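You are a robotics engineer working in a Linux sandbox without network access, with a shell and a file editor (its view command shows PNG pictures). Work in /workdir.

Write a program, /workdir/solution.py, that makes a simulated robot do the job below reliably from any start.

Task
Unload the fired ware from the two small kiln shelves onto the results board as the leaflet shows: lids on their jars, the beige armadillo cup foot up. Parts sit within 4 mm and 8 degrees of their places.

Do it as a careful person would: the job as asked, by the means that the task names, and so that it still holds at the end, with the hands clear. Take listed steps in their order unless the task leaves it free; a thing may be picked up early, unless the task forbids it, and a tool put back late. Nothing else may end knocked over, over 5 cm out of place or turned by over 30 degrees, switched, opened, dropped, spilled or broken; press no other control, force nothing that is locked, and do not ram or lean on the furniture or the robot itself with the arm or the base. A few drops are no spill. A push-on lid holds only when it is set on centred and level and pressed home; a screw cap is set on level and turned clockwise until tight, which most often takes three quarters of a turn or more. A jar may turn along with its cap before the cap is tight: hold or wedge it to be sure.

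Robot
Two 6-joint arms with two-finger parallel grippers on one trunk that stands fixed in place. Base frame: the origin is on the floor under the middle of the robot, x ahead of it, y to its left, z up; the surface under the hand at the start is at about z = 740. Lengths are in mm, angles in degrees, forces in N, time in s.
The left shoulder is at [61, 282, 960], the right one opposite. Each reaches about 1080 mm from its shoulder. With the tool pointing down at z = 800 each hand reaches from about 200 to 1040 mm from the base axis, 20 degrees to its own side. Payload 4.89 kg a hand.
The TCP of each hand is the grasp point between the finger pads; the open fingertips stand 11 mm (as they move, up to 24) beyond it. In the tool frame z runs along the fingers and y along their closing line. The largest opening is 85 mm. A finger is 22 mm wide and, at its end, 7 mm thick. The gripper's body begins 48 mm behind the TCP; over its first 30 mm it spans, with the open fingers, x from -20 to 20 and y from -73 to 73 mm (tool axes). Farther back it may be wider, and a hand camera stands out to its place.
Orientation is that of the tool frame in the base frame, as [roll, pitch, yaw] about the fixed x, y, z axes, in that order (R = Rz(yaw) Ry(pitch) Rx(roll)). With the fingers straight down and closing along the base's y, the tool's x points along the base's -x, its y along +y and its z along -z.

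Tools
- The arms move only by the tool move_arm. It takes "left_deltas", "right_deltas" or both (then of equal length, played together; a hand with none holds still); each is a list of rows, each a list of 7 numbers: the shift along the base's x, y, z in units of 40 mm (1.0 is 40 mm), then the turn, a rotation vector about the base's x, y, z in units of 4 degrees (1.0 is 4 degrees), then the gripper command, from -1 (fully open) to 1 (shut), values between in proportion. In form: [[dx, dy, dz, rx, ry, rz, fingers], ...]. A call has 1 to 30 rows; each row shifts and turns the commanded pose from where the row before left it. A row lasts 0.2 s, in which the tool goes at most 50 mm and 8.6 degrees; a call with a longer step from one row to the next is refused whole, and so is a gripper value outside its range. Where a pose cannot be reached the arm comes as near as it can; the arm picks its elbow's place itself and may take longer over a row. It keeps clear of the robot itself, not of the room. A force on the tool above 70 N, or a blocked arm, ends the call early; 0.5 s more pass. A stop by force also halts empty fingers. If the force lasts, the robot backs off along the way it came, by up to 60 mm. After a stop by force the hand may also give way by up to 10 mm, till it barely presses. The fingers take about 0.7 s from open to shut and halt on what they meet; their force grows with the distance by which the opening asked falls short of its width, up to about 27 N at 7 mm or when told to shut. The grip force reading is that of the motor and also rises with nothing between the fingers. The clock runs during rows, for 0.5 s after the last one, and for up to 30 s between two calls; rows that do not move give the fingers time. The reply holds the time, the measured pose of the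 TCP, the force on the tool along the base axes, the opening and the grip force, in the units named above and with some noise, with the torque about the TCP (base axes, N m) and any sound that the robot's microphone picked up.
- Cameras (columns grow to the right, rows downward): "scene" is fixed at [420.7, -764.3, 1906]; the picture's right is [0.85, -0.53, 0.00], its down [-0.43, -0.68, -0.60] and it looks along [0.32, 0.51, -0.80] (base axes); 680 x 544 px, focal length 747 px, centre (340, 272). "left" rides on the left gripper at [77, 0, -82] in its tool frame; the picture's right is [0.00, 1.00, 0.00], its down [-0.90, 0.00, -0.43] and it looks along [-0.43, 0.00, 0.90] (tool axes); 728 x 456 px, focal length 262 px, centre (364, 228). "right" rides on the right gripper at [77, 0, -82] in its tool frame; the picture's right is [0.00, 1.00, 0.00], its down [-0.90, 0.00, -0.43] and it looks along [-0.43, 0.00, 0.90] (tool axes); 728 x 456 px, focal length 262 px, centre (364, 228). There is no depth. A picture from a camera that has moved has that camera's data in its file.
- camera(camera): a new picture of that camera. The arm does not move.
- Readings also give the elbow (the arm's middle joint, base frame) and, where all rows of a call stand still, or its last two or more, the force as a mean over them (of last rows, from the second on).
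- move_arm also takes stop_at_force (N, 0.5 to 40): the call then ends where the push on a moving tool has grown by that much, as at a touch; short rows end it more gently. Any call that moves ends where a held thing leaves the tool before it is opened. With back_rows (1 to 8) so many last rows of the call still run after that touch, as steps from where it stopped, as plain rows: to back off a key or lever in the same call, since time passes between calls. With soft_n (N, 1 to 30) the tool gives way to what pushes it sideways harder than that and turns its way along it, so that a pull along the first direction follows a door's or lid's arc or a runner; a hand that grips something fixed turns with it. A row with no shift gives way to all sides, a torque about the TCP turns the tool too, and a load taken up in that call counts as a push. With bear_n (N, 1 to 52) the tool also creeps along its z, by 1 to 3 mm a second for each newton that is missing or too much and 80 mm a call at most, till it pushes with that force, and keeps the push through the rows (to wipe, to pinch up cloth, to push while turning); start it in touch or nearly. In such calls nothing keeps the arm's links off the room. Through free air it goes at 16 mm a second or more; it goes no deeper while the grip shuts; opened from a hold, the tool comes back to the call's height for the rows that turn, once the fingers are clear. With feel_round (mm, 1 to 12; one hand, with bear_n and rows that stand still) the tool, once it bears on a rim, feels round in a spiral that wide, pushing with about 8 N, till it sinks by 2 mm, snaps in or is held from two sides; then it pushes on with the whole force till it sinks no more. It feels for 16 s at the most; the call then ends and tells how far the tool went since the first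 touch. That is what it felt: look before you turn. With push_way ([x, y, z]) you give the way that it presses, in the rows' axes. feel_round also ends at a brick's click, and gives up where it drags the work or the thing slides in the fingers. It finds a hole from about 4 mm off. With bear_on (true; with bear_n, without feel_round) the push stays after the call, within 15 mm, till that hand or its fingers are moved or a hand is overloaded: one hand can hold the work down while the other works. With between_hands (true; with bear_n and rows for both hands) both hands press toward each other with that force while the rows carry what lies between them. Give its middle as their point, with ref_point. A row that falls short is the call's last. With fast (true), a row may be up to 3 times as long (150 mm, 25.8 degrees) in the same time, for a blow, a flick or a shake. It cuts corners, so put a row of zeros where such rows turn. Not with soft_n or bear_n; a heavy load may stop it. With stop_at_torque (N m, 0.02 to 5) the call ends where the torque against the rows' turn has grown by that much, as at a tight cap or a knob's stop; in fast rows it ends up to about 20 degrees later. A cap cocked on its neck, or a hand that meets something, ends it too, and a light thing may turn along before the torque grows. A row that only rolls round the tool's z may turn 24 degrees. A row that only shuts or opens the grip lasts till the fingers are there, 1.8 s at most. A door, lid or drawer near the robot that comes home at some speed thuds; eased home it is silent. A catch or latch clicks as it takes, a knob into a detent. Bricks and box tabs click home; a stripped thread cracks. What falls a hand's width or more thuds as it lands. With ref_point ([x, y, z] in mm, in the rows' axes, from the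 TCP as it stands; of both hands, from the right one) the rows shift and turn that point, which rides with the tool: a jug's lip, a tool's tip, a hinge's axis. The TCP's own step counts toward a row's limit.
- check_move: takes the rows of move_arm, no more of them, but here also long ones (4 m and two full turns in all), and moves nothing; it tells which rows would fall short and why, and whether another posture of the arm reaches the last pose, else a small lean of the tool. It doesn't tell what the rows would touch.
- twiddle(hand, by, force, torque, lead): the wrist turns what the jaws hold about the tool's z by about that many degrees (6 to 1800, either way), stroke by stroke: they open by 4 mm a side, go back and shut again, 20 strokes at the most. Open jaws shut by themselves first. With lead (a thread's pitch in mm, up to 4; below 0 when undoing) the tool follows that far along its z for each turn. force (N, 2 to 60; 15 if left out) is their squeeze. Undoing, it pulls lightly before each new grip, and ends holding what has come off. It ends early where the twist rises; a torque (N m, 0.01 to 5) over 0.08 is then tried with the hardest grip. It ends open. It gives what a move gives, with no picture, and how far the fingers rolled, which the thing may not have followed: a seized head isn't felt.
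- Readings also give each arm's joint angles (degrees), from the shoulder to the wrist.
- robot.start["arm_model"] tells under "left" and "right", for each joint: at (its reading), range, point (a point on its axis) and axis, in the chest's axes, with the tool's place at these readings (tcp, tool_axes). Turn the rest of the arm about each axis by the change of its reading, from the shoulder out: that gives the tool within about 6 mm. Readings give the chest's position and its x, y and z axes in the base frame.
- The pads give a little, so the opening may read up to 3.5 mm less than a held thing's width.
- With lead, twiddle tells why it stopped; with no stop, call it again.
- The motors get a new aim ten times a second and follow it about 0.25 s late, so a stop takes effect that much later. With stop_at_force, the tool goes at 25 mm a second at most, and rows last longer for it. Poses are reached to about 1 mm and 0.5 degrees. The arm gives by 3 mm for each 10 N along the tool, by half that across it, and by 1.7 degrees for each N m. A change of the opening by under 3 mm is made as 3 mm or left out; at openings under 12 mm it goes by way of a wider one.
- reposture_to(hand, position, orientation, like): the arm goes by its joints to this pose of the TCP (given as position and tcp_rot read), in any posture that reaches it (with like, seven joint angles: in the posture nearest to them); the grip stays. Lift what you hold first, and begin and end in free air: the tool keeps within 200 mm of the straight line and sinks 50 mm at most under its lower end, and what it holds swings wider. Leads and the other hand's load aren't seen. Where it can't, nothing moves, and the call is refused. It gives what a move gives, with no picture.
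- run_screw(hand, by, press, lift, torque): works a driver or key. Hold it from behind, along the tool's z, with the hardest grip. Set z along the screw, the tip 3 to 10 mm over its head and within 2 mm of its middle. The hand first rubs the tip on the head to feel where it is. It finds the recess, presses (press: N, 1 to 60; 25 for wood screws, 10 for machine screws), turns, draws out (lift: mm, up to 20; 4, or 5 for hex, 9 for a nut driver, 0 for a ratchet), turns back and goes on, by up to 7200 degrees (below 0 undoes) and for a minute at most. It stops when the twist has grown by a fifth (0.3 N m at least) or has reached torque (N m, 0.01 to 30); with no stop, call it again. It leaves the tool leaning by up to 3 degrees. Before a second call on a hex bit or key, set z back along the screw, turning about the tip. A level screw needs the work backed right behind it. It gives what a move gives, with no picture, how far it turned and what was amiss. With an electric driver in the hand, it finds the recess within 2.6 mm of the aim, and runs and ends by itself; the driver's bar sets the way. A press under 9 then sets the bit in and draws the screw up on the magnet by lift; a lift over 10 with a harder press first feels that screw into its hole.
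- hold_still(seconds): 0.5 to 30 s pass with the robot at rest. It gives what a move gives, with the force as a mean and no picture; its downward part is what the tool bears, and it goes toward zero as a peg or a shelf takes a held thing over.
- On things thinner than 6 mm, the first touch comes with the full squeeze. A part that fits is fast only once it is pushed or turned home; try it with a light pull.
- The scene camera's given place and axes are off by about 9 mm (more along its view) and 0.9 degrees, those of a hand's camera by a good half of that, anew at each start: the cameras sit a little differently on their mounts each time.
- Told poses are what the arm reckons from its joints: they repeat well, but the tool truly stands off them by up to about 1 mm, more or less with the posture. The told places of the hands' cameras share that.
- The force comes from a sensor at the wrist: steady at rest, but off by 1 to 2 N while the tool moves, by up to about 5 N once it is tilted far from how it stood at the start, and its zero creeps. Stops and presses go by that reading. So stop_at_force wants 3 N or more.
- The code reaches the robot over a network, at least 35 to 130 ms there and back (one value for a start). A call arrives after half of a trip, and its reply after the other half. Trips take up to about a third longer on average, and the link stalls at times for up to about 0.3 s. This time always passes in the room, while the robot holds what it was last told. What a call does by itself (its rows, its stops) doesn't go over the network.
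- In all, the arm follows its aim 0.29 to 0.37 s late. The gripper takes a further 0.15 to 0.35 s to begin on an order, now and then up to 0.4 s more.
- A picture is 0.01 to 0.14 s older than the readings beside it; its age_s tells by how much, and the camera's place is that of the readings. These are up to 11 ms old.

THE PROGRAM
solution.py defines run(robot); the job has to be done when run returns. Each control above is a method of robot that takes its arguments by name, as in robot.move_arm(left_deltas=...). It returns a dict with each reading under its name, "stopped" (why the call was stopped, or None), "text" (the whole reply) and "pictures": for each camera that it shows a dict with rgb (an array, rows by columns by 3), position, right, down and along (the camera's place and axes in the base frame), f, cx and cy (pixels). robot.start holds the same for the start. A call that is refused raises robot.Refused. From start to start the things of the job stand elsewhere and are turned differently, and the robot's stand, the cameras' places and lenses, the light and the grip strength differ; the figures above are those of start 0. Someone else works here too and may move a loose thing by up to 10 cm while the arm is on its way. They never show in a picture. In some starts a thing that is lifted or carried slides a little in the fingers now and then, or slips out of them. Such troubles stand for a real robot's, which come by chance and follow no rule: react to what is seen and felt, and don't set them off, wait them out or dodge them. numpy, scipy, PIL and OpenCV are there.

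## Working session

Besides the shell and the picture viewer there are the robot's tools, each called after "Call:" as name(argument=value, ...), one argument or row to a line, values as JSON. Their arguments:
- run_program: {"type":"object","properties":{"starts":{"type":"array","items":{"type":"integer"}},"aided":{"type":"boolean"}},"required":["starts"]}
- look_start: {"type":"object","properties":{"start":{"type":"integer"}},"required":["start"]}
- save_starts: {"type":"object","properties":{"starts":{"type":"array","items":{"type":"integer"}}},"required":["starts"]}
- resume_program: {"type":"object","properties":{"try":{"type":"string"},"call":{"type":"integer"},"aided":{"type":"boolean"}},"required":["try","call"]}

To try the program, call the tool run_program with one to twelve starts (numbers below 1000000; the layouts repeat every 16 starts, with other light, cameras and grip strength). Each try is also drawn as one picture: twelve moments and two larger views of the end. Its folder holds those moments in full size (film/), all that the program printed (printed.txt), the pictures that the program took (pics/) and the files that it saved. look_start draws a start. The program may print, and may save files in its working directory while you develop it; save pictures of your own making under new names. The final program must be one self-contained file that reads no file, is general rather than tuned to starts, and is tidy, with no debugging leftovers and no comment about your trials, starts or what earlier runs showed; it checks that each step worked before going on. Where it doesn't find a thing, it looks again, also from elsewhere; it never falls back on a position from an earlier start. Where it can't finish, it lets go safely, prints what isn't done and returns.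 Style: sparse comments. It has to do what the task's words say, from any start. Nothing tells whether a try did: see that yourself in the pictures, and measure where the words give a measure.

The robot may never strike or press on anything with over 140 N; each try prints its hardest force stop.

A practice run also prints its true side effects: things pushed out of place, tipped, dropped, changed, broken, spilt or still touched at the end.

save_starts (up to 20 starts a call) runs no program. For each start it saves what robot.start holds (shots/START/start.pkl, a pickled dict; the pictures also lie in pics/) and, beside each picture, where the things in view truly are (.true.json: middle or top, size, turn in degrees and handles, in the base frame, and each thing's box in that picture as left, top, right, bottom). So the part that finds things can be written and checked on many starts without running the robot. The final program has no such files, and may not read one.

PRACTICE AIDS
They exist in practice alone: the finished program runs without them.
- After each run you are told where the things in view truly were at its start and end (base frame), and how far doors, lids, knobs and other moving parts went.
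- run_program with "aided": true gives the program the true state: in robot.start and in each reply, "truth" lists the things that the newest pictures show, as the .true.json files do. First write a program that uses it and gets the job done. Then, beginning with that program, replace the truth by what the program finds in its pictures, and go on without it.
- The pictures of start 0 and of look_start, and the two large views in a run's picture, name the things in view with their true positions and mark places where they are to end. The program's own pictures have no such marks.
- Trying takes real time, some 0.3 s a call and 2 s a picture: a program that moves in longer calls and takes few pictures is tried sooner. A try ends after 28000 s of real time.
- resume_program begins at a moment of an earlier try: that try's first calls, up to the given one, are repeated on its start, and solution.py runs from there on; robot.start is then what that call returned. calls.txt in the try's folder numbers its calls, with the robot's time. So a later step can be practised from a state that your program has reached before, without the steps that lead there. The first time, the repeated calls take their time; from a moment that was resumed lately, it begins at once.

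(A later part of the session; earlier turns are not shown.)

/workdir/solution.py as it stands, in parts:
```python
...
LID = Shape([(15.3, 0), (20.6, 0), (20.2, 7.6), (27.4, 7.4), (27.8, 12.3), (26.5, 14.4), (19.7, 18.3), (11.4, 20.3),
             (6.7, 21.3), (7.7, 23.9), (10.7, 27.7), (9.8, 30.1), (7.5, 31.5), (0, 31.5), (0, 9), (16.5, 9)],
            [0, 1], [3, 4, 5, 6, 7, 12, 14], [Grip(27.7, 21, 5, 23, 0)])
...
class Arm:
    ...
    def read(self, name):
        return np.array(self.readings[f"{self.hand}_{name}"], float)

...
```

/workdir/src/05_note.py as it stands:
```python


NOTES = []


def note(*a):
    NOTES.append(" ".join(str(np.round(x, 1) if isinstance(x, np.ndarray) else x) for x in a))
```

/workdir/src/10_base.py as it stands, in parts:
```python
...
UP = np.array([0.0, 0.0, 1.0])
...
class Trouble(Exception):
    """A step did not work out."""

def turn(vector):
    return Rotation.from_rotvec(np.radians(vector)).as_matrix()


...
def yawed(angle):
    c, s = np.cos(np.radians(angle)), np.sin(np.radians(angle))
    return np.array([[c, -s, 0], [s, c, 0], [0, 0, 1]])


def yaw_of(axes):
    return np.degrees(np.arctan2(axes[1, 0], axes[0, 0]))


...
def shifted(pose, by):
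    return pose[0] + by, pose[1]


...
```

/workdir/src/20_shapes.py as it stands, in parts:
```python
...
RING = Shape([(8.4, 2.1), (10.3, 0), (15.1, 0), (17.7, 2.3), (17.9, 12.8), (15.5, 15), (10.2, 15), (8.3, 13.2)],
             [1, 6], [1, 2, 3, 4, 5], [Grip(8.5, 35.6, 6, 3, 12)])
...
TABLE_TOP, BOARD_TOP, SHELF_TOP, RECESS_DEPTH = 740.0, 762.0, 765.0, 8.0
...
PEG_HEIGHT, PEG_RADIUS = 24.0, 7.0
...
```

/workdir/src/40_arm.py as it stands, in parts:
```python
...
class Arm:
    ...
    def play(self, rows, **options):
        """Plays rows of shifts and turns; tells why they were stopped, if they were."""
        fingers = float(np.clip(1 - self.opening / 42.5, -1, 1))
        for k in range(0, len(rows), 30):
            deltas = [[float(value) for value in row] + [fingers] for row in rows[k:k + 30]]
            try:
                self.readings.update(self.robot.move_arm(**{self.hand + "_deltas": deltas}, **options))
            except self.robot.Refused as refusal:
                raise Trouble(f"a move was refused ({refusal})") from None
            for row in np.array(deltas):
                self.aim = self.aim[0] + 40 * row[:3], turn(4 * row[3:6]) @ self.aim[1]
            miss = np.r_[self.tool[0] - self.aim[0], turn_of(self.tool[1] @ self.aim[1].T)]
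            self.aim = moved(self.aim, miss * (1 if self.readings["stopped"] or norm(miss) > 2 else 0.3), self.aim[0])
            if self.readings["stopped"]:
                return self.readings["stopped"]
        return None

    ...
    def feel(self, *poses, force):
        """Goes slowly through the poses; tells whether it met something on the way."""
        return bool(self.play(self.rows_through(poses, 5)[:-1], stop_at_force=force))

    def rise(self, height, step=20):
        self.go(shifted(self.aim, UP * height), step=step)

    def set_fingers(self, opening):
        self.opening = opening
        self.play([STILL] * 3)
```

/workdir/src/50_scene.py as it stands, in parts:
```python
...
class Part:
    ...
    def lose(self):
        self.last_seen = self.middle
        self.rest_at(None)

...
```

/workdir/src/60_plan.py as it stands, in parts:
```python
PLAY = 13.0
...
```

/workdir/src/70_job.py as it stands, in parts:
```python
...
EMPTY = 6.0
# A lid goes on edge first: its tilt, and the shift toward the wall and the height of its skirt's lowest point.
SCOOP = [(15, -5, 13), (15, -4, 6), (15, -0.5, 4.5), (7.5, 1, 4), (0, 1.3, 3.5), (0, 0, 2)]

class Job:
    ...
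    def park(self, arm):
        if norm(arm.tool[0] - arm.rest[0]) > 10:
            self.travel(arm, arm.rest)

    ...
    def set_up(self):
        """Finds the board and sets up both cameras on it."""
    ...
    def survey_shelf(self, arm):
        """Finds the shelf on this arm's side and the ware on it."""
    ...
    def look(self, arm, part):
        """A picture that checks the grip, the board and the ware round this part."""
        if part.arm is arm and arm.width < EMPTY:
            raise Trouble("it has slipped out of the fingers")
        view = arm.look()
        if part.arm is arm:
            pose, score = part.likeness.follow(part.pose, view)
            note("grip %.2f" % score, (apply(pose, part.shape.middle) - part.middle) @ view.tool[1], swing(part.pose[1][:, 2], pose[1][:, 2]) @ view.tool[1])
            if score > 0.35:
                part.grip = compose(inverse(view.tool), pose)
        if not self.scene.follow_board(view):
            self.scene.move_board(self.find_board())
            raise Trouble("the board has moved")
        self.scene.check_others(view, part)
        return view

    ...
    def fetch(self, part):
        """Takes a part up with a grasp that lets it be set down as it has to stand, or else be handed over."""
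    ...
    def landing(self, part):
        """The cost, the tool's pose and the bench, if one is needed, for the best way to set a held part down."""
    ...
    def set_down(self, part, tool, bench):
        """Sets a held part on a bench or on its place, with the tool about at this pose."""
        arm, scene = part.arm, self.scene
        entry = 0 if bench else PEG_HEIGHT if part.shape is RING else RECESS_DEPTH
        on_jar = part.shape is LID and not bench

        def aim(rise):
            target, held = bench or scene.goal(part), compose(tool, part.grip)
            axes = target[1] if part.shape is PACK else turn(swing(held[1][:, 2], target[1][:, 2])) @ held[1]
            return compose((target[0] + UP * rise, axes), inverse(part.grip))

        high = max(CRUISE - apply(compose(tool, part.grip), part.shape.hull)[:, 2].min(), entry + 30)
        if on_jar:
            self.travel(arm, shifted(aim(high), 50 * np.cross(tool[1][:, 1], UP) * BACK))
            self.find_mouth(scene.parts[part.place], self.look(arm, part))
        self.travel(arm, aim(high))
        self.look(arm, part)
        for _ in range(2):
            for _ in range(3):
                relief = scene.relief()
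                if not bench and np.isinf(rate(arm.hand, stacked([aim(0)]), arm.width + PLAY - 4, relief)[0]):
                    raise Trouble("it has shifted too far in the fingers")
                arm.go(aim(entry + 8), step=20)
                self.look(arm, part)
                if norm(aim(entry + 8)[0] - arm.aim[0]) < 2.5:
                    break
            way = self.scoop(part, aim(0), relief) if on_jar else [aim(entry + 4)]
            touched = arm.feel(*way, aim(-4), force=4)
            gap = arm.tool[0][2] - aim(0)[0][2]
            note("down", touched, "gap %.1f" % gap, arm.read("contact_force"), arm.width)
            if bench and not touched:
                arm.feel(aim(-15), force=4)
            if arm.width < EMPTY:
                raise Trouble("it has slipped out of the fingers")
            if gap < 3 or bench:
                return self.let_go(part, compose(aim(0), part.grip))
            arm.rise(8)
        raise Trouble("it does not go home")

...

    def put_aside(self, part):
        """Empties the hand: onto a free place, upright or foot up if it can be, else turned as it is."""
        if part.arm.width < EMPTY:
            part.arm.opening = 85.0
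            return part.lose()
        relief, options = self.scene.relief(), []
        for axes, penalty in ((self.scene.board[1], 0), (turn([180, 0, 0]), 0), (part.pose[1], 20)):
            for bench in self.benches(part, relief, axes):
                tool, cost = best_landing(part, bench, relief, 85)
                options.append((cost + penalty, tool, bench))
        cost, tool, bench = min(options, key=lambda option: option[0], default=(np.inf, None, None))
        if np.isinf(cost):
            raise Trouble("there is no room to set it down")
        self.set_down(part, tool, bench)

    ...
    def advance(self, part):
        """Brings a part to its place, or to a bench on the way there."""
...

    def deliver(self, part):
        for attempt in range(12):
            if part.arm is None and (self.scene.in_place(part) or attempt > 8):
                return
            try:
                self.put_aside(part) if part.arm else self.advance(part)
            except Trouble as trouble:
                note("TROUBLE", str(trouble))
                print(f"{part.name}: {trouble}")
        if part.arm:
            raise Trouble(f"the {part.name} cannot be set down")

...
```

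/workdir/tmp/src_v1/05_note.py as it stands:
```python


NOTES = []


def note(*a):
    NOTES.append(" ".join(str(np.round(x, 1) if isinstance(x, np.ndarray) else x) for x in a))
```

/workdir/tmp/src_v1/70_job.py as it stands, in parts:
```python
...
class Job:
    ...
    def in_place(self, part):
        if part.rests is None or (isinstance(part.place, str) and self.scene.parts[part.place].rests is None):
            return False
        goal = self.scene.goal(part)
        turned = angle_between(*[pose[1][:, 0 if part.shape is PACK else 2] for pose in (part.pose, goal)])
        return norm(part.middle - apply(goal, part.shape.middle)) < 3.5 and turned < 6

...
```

```bash
cd /workdir; sed -i 's/50 \* np.cross(tool\[1\]\[:, 1\], UP) \* BACK/50 * np.cross(tool[1][:, 1], UP)/' src/70_job.py
python3 - <<'E'
def sub(f,a,b):
    s=open(f).read(); assert s.count(a)==1,(f,a,s.count(a)); open(f,'w').write(s.replace(a,b))
sub('/workdir/src/70_job.py','''    def deliver(self, part):
''','''    def deliver(self, part):
        part.missing = False
''')
E
cat > dev/test_lid.py <<'E'


def _do(self):
    self.park(self.arms["left"])
    self.set_up()
    for hand in ("left", "right"):
        self.survey_shelf(self.arms[hand])
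    parts = list(self.scene.parts.values())
    for part in parts[:3]:
        note("=====", part.name)
        self.deliver(part)
    rng = np.random.default_rng(int(self.scene.board[0][0] * 10))
    goal = self.scene.goal
    err = np.zeros(3)
    self.scene.goal = lambda p: shifted(goal(p), err) if p.shape is LID and p.arm else goal(p)
    for part in parts[3:6]:
        for k in range(4):
            note("=====", part.name, k)
            try:
                self.fetch(part)
                cost, tool, bench = self.landing(part)
                if bench:
                    self.set_down(part, tool, bench)
                    continue
                a = rng.uniform(0, 6.283)
                e = np.array([np.cos(a), np.sin(a), 0]) * (2.0 + 0.5 * k) + UP * rng.uniform(-0.7, 0.7)
                err[:] = yawed(yaw_of(tool[1])) @ e
                n0 = len(NOTES)
                note("INJECT", e)
                self.set_down(part, tool, bench)
            except Trouble as t:
                note("TROUBLE", str(t))
                err[:] = 0
                if part.arm:
                    self.put_aside(part)
            err[:] = 0
    for arm in self.arms.values():
        self.park(arm)


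Job.do = _do
E
cat > dev/build.sh <<'E'
#!/bin/bash
cd /workdir; cat src/10_base.py src/05_note.py $(ls src/*.py | grep -v -e 05_ -e 10_) "$@" dev/rec.py > solution.py; python3 -c "import ast;ast.parse(open('solution.py').read())"; python3 -m pyflakes solution.py 2>/dev/null; wc -l solution.py
E
dev/build.sh dev/test_lid.py
```

```text
1496 solution.py
```

Call:
run_program(
  starts=[2,5,6,8],
  aided=true,
)

```text
start 2: the program ran to its end; ended at 598 s after 302 calls; force stops 0; side effects: none; picture: runs/011_start2/film.png
truly, at the start (base frame, mm): results board middle [839.0, 44.0, 763.0], turned -98.0 degrees; armadillo cup middle [762.0, -255.0, 787.0], turned -86.0 degrees; armadillo cup middle [934.0, 463.0, 787.0], turned -93.0 degrees; armadillo cup middle [836.0, 339.0, 787.0], turned -93.0 degrees; armadillo cup middle [852.0, -248.0, 787.0], turned -86.0 degrees; spice jar middle [1026.0, 328.0, 792.0], turned -93.0 degrees; spice jar lid middle [862.0, -378.0, 781.0], turned -176.0 degrees; spice jar middle [951.0, -240.0, 792.0], turned -86.0 degrees; spice jar lid middle [931.0, 333.0, 781.0], turned 177.0 degrees; spice jar middle [961.0, -370.0, 792.0], turned -86.0 degrees; spice jar lid middle [844.0, 468.0, 781.0], turned 177.0 degrees; posy vase middle [1034.0, 457.0, 806.0], turned -93.0 degrees; posy vase middle [906.0, -309.0, 806.0], turned -86.0 degrees; draw ring middle [772.0, -385.0, 772.0], turned -86.0 degrees; draw ring middle [885.0, 401.0, 772.0], turned -93.0 degrees; draw ring middle [812.0, -316.0, 772.0], turned -86.0 degrees
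truly, at the end (base frame, mm): results board middle [839.0, 44.0, 763.0], turned -98.0 degrees; armadillo cup middle [762.0, -255.0, 787.0], turned -86.0 degrees; armadillo cup middle [934.0, 463.0, 787.0], turned -93.0 degrees; armadillo cup middle [836.0, 339.0, 787.0], turned -93.0 degrees; armadillo cup middle [852.0, -248.0, 787.0], turned -86.0 degrees; spice jar middle [922.0, 110.0, 781.0], turned -88.0 degrees; spice jar lid middle [753.0, 3.0, 778.0], turned 158.0 degrees; spice jar middle [909.0, 32.0, 781.0], turned -108.0 degrees; spice jar lid middle [908.0, 32.0, 817.0], turned 143.0 degrees; spice jar middle [898.0, -47.0, 781.0], turned 30.0 degrees; spice jar lid middle [897.0, -48.0, 817.0], turned 129.0 degrees; posy vase middle [1034.0, 457.0, 806.0], turned -93.0 degrees; posy vase middle [953.0, -313.0, 806.0], turned -78.0 degrees; draw ring middle [772.0, -385.0, 772.0], turned -86.0 degrees; draw ring middle [885.0, 401.0, 772.0], turned -93.0 degrees; draw ring middle [812.0, -316.0, 772.0], turned -86.0 degrees
Not done: ['blue lid', 'white vase', 'teal vase', 'green cup', 'rust cup', 'red cup', 'beige cup', 'cream ring', 'yellow ring', 'orange ring', 'dark ring', 'cone pack']
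calls 302 real 704

start 5: the program ran to its end; ended at 568 s after 290 calls; force stops 0; side effects: none; picture: runs/011_start5/film.png
truly, at the start (base frame, mm): results board middle [851.0, -104.0, 763.0], turned -91.0 degrees; armadillo cup middle [744.0, -388.0, 787.0], turned -103.0 degrees; armadillo cup middle [814.0, 329.0, 787.0], turned -74.0 degrees; armadillo cup middle [765.0, 179.0, 787.0], turned -74.0 degrees; armadillo cup middle [832.0, -408.0, 787.0], turned -103.0 degrees; spice jar middle [947.0, 233.0, 792.0], turned -74.0 degrees; spice jar lid middle [804.0, -534.0, 781.0], turned 167.0 degrees; spice jar middle [930.0, -429.0, 792.0], turned -103.0 degrees; spice jar lid middle [856.0, 206.0, 781.0], turned -164.0 degrees; spice jar middle [901.0, -556.0, 792.0], turned -103.0 degrees; spice jar lid middle [728.0, 303.0, 781.0], turned -164.0 degrees; posy vase middle [910.0, 357.0, 806.0], turned -74.0 degrees; posy vase middle [867.0, -482.0, 806.0], turned -103.0 degrees; draw ring middle [716.0, -515.0, 772.0], turned -103.0 degrees; draw ring middle [789.0, 254.0, 772.0], turned -74.0 degrees; draw ring middle [774.0, -461.0, 772.0], turned -103.0 degrees
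truly, at the end (base frame, mm): results board middle [851.0, -104.0, 763.0], turned -91.0 degrees; armadillo cup middle [744.0, -388.0, 787.0], turned -103.0 degrees; armadillo cup middle [814.0, 329.0, 787.0], turned -74.0 degrees; armadillo cup middle [765.0, 179.0, 787.0], turned -74.0 degrees; armadillo cup middle [832.0, -408.0, 787.0], turned -103.0 degrees; spice jar middle [922.0, -24.0, 781.0], turned -105.0 degrees; spice jar lid middle [921.0, -23.0, 817.0], turned -161.0 degrees; spice jar middle [921.0, -106.0, 781.0], turned 22.0 degrees; spice jar lid middle [920.0, -106.0, 817.0], turned 153.0 degrees; spice jar middle [922.0, -185.0, 781.0], turned -79.0 degrees; spice jar lid middle [922.0, -184.0, 817.0], turned 144.0 degrees; posy vase middle [910.0, 357.0, 806.0], turned -74.0 degrees; posy vase middle [867.0, -482.0, 806.0], turned -103.0 degrees; draw ring middle [716.0, -515.0, 772.0], turned -103.0 degrees; draw ring middle [774.0, -461.0, 772.0], turned -103.0 degrees; draw ring middle [882.0, 281.0, 772.0], turned -74.0 degrees
amber jar: it is not where it was
Not done: ['white vase', 'teal vase', 'green cup', 'rust cup', 'red cup', 'beige cup', 'cream ring', 'yellow ring', 'orange ring', 'dark ring', 'cone pack']
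calls 290 real 658

start 6: the program ran to its end; ended at 559 s after 304 calls; force stops 0; side effects: none; picture: runs/011_start6/film.png
truly, at the start (base frame, mm): results board middle [840.0, 73.0, 763.0], turned -90.0 degrees; armadillo cup middle [713.0, -250.0, 787.0], turned -87.0 degrees; armadillo cup middle [824.0, 497.0, 787.0], turned -84.0 degrees; armadillo cup middle [748.0, 358.0, 787.0], turned -84.0 degrees; armadillo cup middle [802.0, -245.0, 787.0], turned -87.0 degrees; spice jar middle [937.0, 378.0, 792.0], turned -84.0 degrees; spice jar lid middle [809.0, -375.0, 781.0], turned -177.0 degrees; spice jar middle [902.0, -240.0, 792.0], turned -87.0 degrees; spice jar lid middle [843.0, 368.0, 781.0], turned -174.0 degrees; spice jar middle [909.0, -370.0, 792.0], turned -87.0 degrees; spice jar lid middle [735.0, 488.0, 781.0], turned -174.0 degrees; posy vase middle [924.0, 507.0, 806.0], turned -84.0 degrees; posy vase middle [856.0, -308.0, 806.0], turned -87.0 degrees; draw ring middle [719.0, -380.0, 772.0], turned -87.0 degrees; draw ring middle [786.0, 427.0, 772.0], turned -84.0 degrees; draw ring middle [761.0, -313.0, 772.0], turned -87.0 degrees
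truly, at the end (base frame, mm): results board middle [840.0, 73.0, 763.0], turned -90.0 degrees; armadillo cup middle [713.0, -250.0, 787.0], turned -87.0 degrees; armadillo cup middle [824.0, 497.0, 787.0], turned -84.0 degrees; armadillo cup middle [748.0, 358.0, 787.0], turned -84.0 degrees; armadillo cup middle [802.0, -245.0, 787.0], turned -87.0 degrees; spice jar middle [911.0, 153.0, 781.0], turned -97.0 degrees; spice jar lid middle [912.0, 380.0, 781.0], turned -151.0 degrees; spice jar middle [911.0, 74.0, 781.0], turned 29.0 degrees; spice jar lid middle [911.0, 74.0, 817.0], turned 151.0 degrees; spice jar middle [912.0, -6.0, 781.0], turned 0.0 degrees; spice jar lid middle [911.0, -6.0, 817.0], turned 139.0 degrees; posy vase middle [924.0, 507.0, 806.0], turned -84.0 degrees; posy vase middle [856.0, -308.0, 806.0], turned -87.0 degrees; draw ring middle [719.0, -380.0, 772.0], turned -87.0 degrees; draw ring middle [786.0, 427.0, 772.0], turned -84.0 degrees; draw ring middle [761.0, -313.0, 772.0], turned -87.0 degrees
Not done: ['blue lid', 'white vase', 'teal vase', 'green cup', 'rust cup', 'red cup', 'beige cup', 'cream ring', 'yellow ring', 'orange ring', 'dark ring', 'cone pack']
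calls 304 real 656

start 8: the program ran to its end; ended at 316 s after 158 calls; force stops 0; side effects: none; picture: runs/011_start8/film.png
truly, at the start (base frame, mm): results board middle [854.0, 41.0, 763.0], turned -85.0 degrees; armadillo cup middle [792.0, -250.0, 787.0], turned -102.0 degrees; armadillo cup middle [836.0, 476.0, 787.0], turned -113.0 degrees; armadillo cup middle [703.0, 391.0, 787.0], turned -113.0 degrees; armadillo cup middle [880.0, -268.0, 787.0], turned -102.0 degrees; spice jar middle [878.0, 318.0, 792.0], turned -113.0 degrees; spice jar lid middle [854.0, -395.0, 781.0], turned 168.0 degrees; spice jar middle [978.0, -288.0, 792.0], turned -102.0 degrees; spice jar lid middle [791.0, 354.0, 781.0], turned 157.0 degrees; spice jar middle [952.0, -416.0, 792.0], turned -102.0 degrees; spice jar lid middle [753.0, 511.0, 781.0], turned 157.0 degrees; posy vase middle [928.0, 438.0, 806.0], turned -113.0 degrees; posy vase middle [916.0, -342.0, 806.0], turned -102.0 degrees; draw ring middle [766.0, -377.0, 772.0], turned -102.0 degrees; draw ring middle [769.0, 433.0, 772.0], turned -113.0 degrees; draw ring middle [823.0, -322.0, 772.0], turned -102.0 degrees
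truly, at the end (base frame, mm): results board middle [854.0, 41.0, 763.0], turned -85.0 degrees; armadillo cup middle [792.0, -250.0, 787.0], turned -102.0 degrees; armadillo cup middle [836.0, 476.0, 787.0], turned -113.0 degrees; armadillo cup middle [703.0, 391.0, 787.0], turned -113.0 degrees; armadillo cup middle [880.0, -268.0, 787.0], turned -102.0 degrees; spice jar middle [920.0, 126.0, 781.0], turned -133.0 degrees; spice jar lid middle [919.0, 125.0, 817.0], turned 105.0 degrees; spice jar middle [926.0, 46.0, 781.0], turned 16.0 degrees; spice jar lid middle [793.0, 353.0, 781.0], turned 154.0 degrees; spice jar middle [932.0, -33.0, 781.0], turned -3.0 degrees; spice jar lid middle [753.0, 511.0, 781.0], turned 157.0 degrees; posy vase middle [928.0, 438.0, 806.0], turned -113.0 degrees; posy vase middle [916.0, -342.0, 806.0], turned -102.0 degrees; draw ring middle [766.0, -377.0, 772.0], turned -102.0 degrees; draw ring middle [769.0, 433.0, 772.0], turned -113.0 degrees; draw ring middle [823.0, -322.0, 772.0], turned -102.0 degrees
  [158 ['stopped in row 4 (left hand): the held thing left the tool; the commanded pose is now the measured one']]
Traceback (most recent call last):
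  File "solution.py", line 1491, in run
    _run(Rec())
    ~~~~^^^^^^^
  File "solution.py", line 1411, in run
    job.do()
    ~~~~~~^^
  File "solution.py", line 1434, in _do
    self.fetch(part)
    ~~~~~~~~~~^^^^^^
  File "solution.py", line 1172, in fetch
    start = {hand: costs_at(hand, shape, part.pose, relief) for hand in SIDE}
                   ~~~~~~~~^^^^^^^^^^^^^^^^^^^^^^^^^^^^^^^^
  File "solution.py", line 954, in costs_at
    return [rate(hand, compose(pose, grasps.poses), grasps.width + PLAY, relief) for grasps in grasps_of(shape)]
                       ~~~~~~~^^^^^^^^^^^^^^^^^^^^
  File "solution.py", line 58, in compose
    return a[0] + (a[1] @ b[0][..., None])[..., 0], a[1] @ b[1]
           ~^^^
TypeError: 'NoneType' object is not subscriptable
calls 158 real 354
```

```bash
cd /workdir; for s in 2 5 6 8; do echo "== $s"; grep -E "^(=====.*lid|INJECT|down|TROUBLE|placed.*lid|SEARCH|weak|landing.*bench)" runs/011_start$s/notes.txt | tr '\n' ' ' | sed 's/=====/\n/g' | sed 's/  */ /g; s/placed [a-z]* lid/placed/g' | cut -c1-230; echo; done; python3 dev/events.py 011_start2 011_start5 011_start8 | grep -v "held" | cut -c1-150 | head -30; tail -12 runs/011_start8/notes.txt
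```

```text
== 2
down True gap -0.2 [0.5 1.4 0.4] 53.5 weak teal vase 0.17 shown 0.80 down True gap -0.1 [ 1.8 -0.7 1.8] 53.5 SEARCH teal vase [ 907.5 -308.4 805.7] down True gap -0.1 [ 0.8 -0.4 1. ] 52.9 
 blue lid 0 down True gap -0.2 [-0.3 -0.1 0.7] 20.4 placed 0.75 [ 0.7 0.5 -0.4] tilt 0.8 
 blue lid 1 INJECT [ 1.9 -1.7 -0.5] down True gap 0.9 [1.3 0.3 1. ] 20.7 placed 0.81 [-0.1 -0.1 -0.4] tilt 0.5 
 blue lid 2 INJECT [-1.9 -2.3 0.1] down True gap -0.4 [0.7 2.1 1.1] 20.7 placed 0.81 [-0. 0.5 -0.6] tilt 0.1 
 blue lid 3 INJECT [ 2.7 -2.2 0.5] down True gap 6.1 [0.6 0.5 1. ] 20.4 down True gap 6.3 [0.8 1.1 1.2] 20.4 TROUBLE it does not go home down True gap 0.2 [0.4 0.7 0.8] 20.4 placed 0.79 [ 0.4 -0.7 -0. ] tilt 0.7 
 black lid 0 INJECT [1.9 0.6 0.5] down True gap -0.3 [ 1.5 0.6 -0.1] 20.4 placed 0.83 [-0.2 -0. -1. ] tilt 0.2 
 black lid 1 INJECT [-2.2 -1.1 0.5] down True gap -0.1 [0.8 0.3 1.2] 20.4 placed 0.81 [ 0. -0.2 -1. ] tilt 0.2 
 black lid 2 INJECT [ 1.9 -2.3 0.5] down True gap -0.0 [0.1 1.3 0.9] 20.4 placed 0.81 [-0.8 -0.3 -1.1] tilt 0.3 
 black lid 3 INJECT [-3.4 0.8 0.3] down True gap 0.4 [1.2 0.3 1. ] 20.4 placed 0.83 [ 0.9 -0. -0.6] tilt 0.1 
 amber lid 0 INJECT [-0.9 -1.8 -0.4] down True gap 1.0 [1. 0.7 0.9] 18.8 placed 0.64 [ 0.1 -0.1 -0.5] tilt 0.7 
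 amber lid 1 INJECT [2.3 1.1 0.6] down True gap 5.8 [ 0.8 -0.1 0.7] 20.4 down True gap -1.0 [ 0.9 -0.2 0.7] 20.4 placed 0.70 [-0.2 0.3 -0.5] tilt 0.5 
 amber lid 2 INJECT [-2.9 0.9 -0.5] down True gap 1.3 [ 1.2 -0.8 0.8] 20.4 placed 0.73 [ 0.2 -0.2 0. ] tilt 0.3 
 amber lid 3 INJECT [-2.4 -2.5 -0.5] down True gap 1.7 [ 2.3 0.4 -0.4] 20.4 placed 0.75 [1.9 1.7 0. ] tilt 0.4 

== 5
down True gap -0.1 [1.7 0.3 0.2] 52.8 down True gap -0.1 [0.1 0.2 1. ] 53.7 TROUBLE it is not where it was SEARCH amber jar [ 901.2 -556.8 792.6] down True gap 0.0 [ 0.5 -0.6 0.4] 53.7 
 blue lid 0 INJECT [ 1.4 1.4 -0.4] down True gap 0.3 [ 0. -0.4 0.8] 20.9 placed 0.75 [-0.9 -0. -0.1] tilt 0.2 
 blue lid 1 INJECT [-0.2 2.5 0.6] down True gap -0.9 [ 0.4 -0.6 0.7] 20.9 placed 0.81 [ 0.2 -0.5 0.2] tilt 0.3 
 blue lid 2 INJECT [-2.8 1. 0. ] down True gap -0.2 [ 0.7 -1.1 1. ] 20.5 placed 0.77 [-0.3 -0.8 -0.3] tilt 0.1 
 blue lid 3 INJECT [-2.3 2.7 -0.3] down True gap 0.2 [ 0.1 -0.7 0.9] 20.9 placed 0.77 [ 1. -1.7 -0. ] tilt 0.2 
 black lid 0 INJECT [ 1.4 1.4 -0.6] down True gap 0.6 [ 0.7 0.2 -0.2] 20.0 placed 0.60 [ 0.1 -0.3 -1.1] tilt 1.0 
 black lid 1 INJECT [-0.9 -2.3 0.5] down True gap -1.4 [0.3 0. 0.7] 20.9 placed 0.77 [-0.2 -0.1 -1. ] tilt 0.0 
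 black lid 2 INJECT [ 2.7 -1.3 0.4] down True gap 0.2 [-0.3 0.3 1. ] 20.5 placed 0.75 [-1.2 0.8 -0.8] tilt 0.1 
 black lid 3 INJECT [-3.5 0.6 0.4] down True gap -0.1 [0.7 0.3 0.1] 20.5 placed 0.78 [ 0.1 -0.3 -0.7] tilt 0.4 
 amber lid 0 INJECT [ 2. -0.1 -0.2] down True gap 1.3 [0.2 0.1 0.3] 20.5 placed 0.76 [ 0.1 0.5 -0. ] tilt 0.6 
 amber lid 1 INJECT [ 1.2 -2.2 -0.7] down True gap 0.5 [-0.9 0.2 -0.2] 20.9 placed 0.76 [-0.5 0.8 0.6] tilt 0.6 
 amber lid 2 INJECT [ 1.3 -2.7 -0.1] down True gap -0.8 [0.2 0.6 0.2] 20.9 placed 0.71 [-0. 1.5 0.3] tilt 0.4 
 amber lid 3 INJECT [-2.1 2.8 0. ] down True gap -0.2 [ 0.2 -1. 0.9] 20.9 placed 0.72 [-0.1 -0.1 -0.4] tilt 0.5 

== 6
down True gap -0.1 [-0.6 1.7 0.4] 53.2 down True gap 0.2 [0. 0.1 0.7] 52.8 down True gap 0.2 [ 0.4 -0.1 0.5] 52.1 
 blue lid 0 down True gap -0.1 [-0.2 0. 1.4] 20.9 placed 0.77 [-0.4 0. -0.4] tilt 0.1 
 blue lid 1 INJECT [ 2.5 0.3 -0.4] down True gap 5.3 [-0.4 1.7 -0.1] 20.1 down True gap 5.3 [-0.3 1.8 -0.8] 20.1 TROUBLE it does not go home down True gap -0.8 [-0.6 1.6 0.5] 20.1 placed 0.85 [ 0.2 -0.7 -0.5] tilt 0.4 
 blue lid 2 INJECT [-2.9 -0.8 -0.7] down True gap 0.8 [-0.7 2. 0.6] 20.1 placed 0.83 [ 0.5 -0.1 0.1] tilt 0.4 
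 blue lid 3 INJECT [3.4 0.7 0.4] down True gap 5.8 [-1. 1.6 0.8] 20.5 down True gap 5.0 [0.3 1.7 1.5] 20.5 TROUBLE it does not go home down True gap 0.4 [-0.4 1.2 0.7] 20.5 placed 0.86 [-0.5 -0.2 -0.4] tilt 0.4 
 black lid 0 INJECT [ 1.9 0.5 -0.2] down True gap -0.1 [-0.6 1.2 0.3] 20.9 placed 0.88 [-0.8 -0. -0.5] tilt 0.1 
 black lid 1 INJECT [-2.5 -0.4 0.5] down True gap -0.8 [-0.2 2.7 0.3] 20.5 placed 0.82 [ 0.2 -0. -0.7] tilt 0.4 
 black lid 2 INJECT [-3. 0.4 0.5] down True gap -0.0 [-0.1 2.3 0.4] 20.1 placed 0.83 [ 0.2 0. -0.8] tilt 0.3 
 black lid 3 INJECT [ 1.2 3.3 -0.7] down True gap 1.1 [-1.1 2.3 0.6] 19.8 placed 0.85 [-0.2 -0.6 -0.2] tilt 0.2 
 amber lid 0 INJECT [ 1.1 1.6 -0.2] down True gap 2.1 [0.1 2.6 0.4] 20.1 placed 0.72 [-0.3 -0.2 0.3] tilt 0.2 
 amber lid 1 INJECT [ 2.2 1.2 -0.6] down True gap 0.7 [-0.1 0.7 1.4] 20.9 placed 0.66 [-0.1 -0.6 0.1] tilt 0.3 
 amber lid 2 INJECT [1.6 2.5 0. ] down True gap -0.7 [-0.5 -0.1 1.3] 20.9 placed 0.76 [-1.5 -1.1 -0.3] tilt 0.6 
 amber lid 3 INJECT [-3.3 -1.3 -0.6] down True gap 0.6 [-0.2 0.5 1.1] 20.9 placed 0.71 [ 0.8 -0. 0.4] tilt 0.8 

== 8
down True gap -0.3 [-0.7 -0.3 -0.3] 53.5 down True gap 0.2 [ 0. -0.6 1.8] 52.5 down True gap -0.1 [-0.4 0.2 1.3] 53.1 
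 blue lid 0 down True gap -0.3 [1.1 0.4 0.7] 20.4 placed 0.77 [ 0.8 -0.4 -0.3] tilt 0.5 
 blue lid 1 INJECT [-2.1 1.4 0.5] down True gap -0.2 [-0.4 0.2 0. ] 20.8 placed 0.84 [ 0.7 -0.2 -0.8] tilt 0.1 
 blue lid 2 INJECT [ 2.7 1.3 -0.5] down True gap 1.2 [-0.9 0. 0.2] 20.4 placed 0.86 [-0.8 -0.3 0. ] tilt 0.1 
 blue lid 3 INJECT [-2.3 -2.6 -0.5] down True gap -0.2 [-0.6 0.2 0.4] 20.8 placed 0.84 [-0.2 0.1 0. ] tilt 0.6 
 black lid 0 TROUBLE the left hand did not arrive (stopped in row 4 (left hand): the held thing left the tool; the commanded pose is now the measured one) 
 black lid 1 

== 011_start2
60 t 144.8 posy vase moved [906.0, -309.0, 806.0] -> [953.0, -313.0, 806.0] -78.0 -86.0 0
126 t 280.9 spice jar moved [922.0, 113.0, 781.0] -> [924.0, 111.0, 781.0] -91.0 -91.0 0
216 t 437.1 spice jar moved [910.0, 33.0, 781.0] -> [910.0, 31.0, 781.0] -108.0 -108.0 0
== 011_start5
75 t 175.2 spice jar moved [901.0, -556.0, 792.0] -> [874.0, -545.0, 792.0] -103.0 -103.0 0
143 t 297.4 spice jar moved [924.0, -24.0, 781.0] -> [922.0, -24.0, 781.0] -105.0 -105.0 0
225 t 448.7 spice jar moved [923.0, -107.0, 781.0] -> [921.0, -106.0, 781.0] 22.0 22.0 0
289 t 563.7 spice jar moved [922.0, -187.0, 781.0] -> [922.0, -185.0, 781.0] -79.0 -81.0 0
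== 011_start8
152 t 305.8 spice jar moved [920.0, 128.0, 781.0] -> [920.0, 126.0, 781.0] -133.0 -134.0 0
board 0.84 shown 0.38 [0.2 0.2 0. ]
placed blue lid 0.84 [-0.2  0.1  0. ] tilt 0.6
===== black lid 0
way black lid left 2.7
  [154 pic left]
board 0.81 shown 0.20 [-0.1 -0.3  0. ]
pick black lid 0.87 [790.2 353.8 765. ] [-0.1 -0.2 -0. ]
width 20.8 [-0.8  0.3 -0.9]
  [157 pic left]
  [158 TEXT ['stopped in row 4 (left hand): the held thing left the tool; the commanded pose is now the measured one']]
TROUBLE the left hand did not arrive (stopped in row 4 (left hand): the held thing left the tool; the commanded pose is now the measured one)
===== black lid 1
```

```bash
cd /workdir; cat > dev/ed.py <<'E'
def sub(f,a,b):
    f='/workdir/src/'+f; s=open(f).read(); assert s.count(a)==1,(f,a,s.count(a)); open(f,'w').write(s.replace(a,b))
E
python3 - <<'E'
exec(open('/workdir/dev/ed.py').read())
sub('10_base.py','''def turn(vector):''','''class Slip(Trouble):
    """A held part has left the fingers."""


def turn(vector):''')
sub('40_arm.py','''            if self.readings["stopped"]:
                return self.readings["stopped"]
''','''            if "left the tool" in (self.readings["stopped"] or ""):
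                raise Slip("it has slipped")
            if self.readings["stopped"]:
                return self.readings["stopped"]
''')
sub('70_job.py','(15, -0.5, 4.5), (7.5, 1, 4), (0, 1.3, 3.5)','(15, 0, 4.5), (7.5, 1.6, 4), (0, 1.9, 3.5)')
sub('70_job.py','''            raise Trouble("it has slipped out of the fingers")
        view''','''            raise Slip("it has slipped")
        view''')
sub('70_job.py','''                raise Trouble("it has slipped out of the fingers")
''','''                raise Slip("it has slipped")
''')
sub('70_job.py','entry = 0 if bench else PEG_HEIGHT if part.shape is RING else RECESS_DEPTH','entry = PEG_HEIGHT if bench or part.shape is RING else RECESS_DEPTH')
sub('70_job.py','''            touched = arm.feel(*way, aim(-4), force=4)
''','''            touched = arm.feel(*way, aim(-15 if bench else -4), force=4)
''')
sub('70_job.py','''            if bench and not touched:
                arm.feel(aim(-15), force=4)
''','')
sub('70_job.py','''        if part.arm.width < EMPTY:
            part.arm.opening = 85.0
            return part.lose()
        relief, options''','''        relief, options''')
sub('70_job.py','''    def put_aside(self, part):''','''    def leave(self, part):
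        """Gives up a part that has slipped, unless the fingers have caught it again in the air."""
        arm = part.arm
        arm.set_fingers(0)
        note("after slip", arm.width, arm.tool[0])
        if arm.width > EMPTY:
            if not arm.feel(shifted(arm.aim, -8 * UP), force=3):
                return
            arm.set_fingers(arm.width + PLAY)
        part.lose()
        arm.rise(55)
        arm.opening = 85.0

    def put_aside(self, part):''')
sub('70_job.py','''        for attempt in range(12):
            if part.arm is None and (self.scene.in_place(part) or attempt > 8):
                return
            try:
                self.put_aside(part) if part.arm else self.advance(part)
            except Trouble as trouble:
                note("TROUBLE", str(trouble))
                print(f"{part.name}: {trouble}")
''','''        slipped = False
        for attempt in range(15):
            if part.arm is None and (self.scene.in_place(part) or attempt > 10):
                return
            try:
                if part.arm is None:
                    self.advance(part)
                elif slipped or part.arm.width < EMPTY:
                    self.leave(part)
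                else:
                    self.put_aside(part)
                slipped = False
            except Trouble as trouble:
                note("TROUBLE", str(trouble))
                print(f"{part.name}: {trouble}")
                slipped = isinstance(trouble, Slip)
''')
E
dev/build.sh
```

```text
1477 solution.py
```

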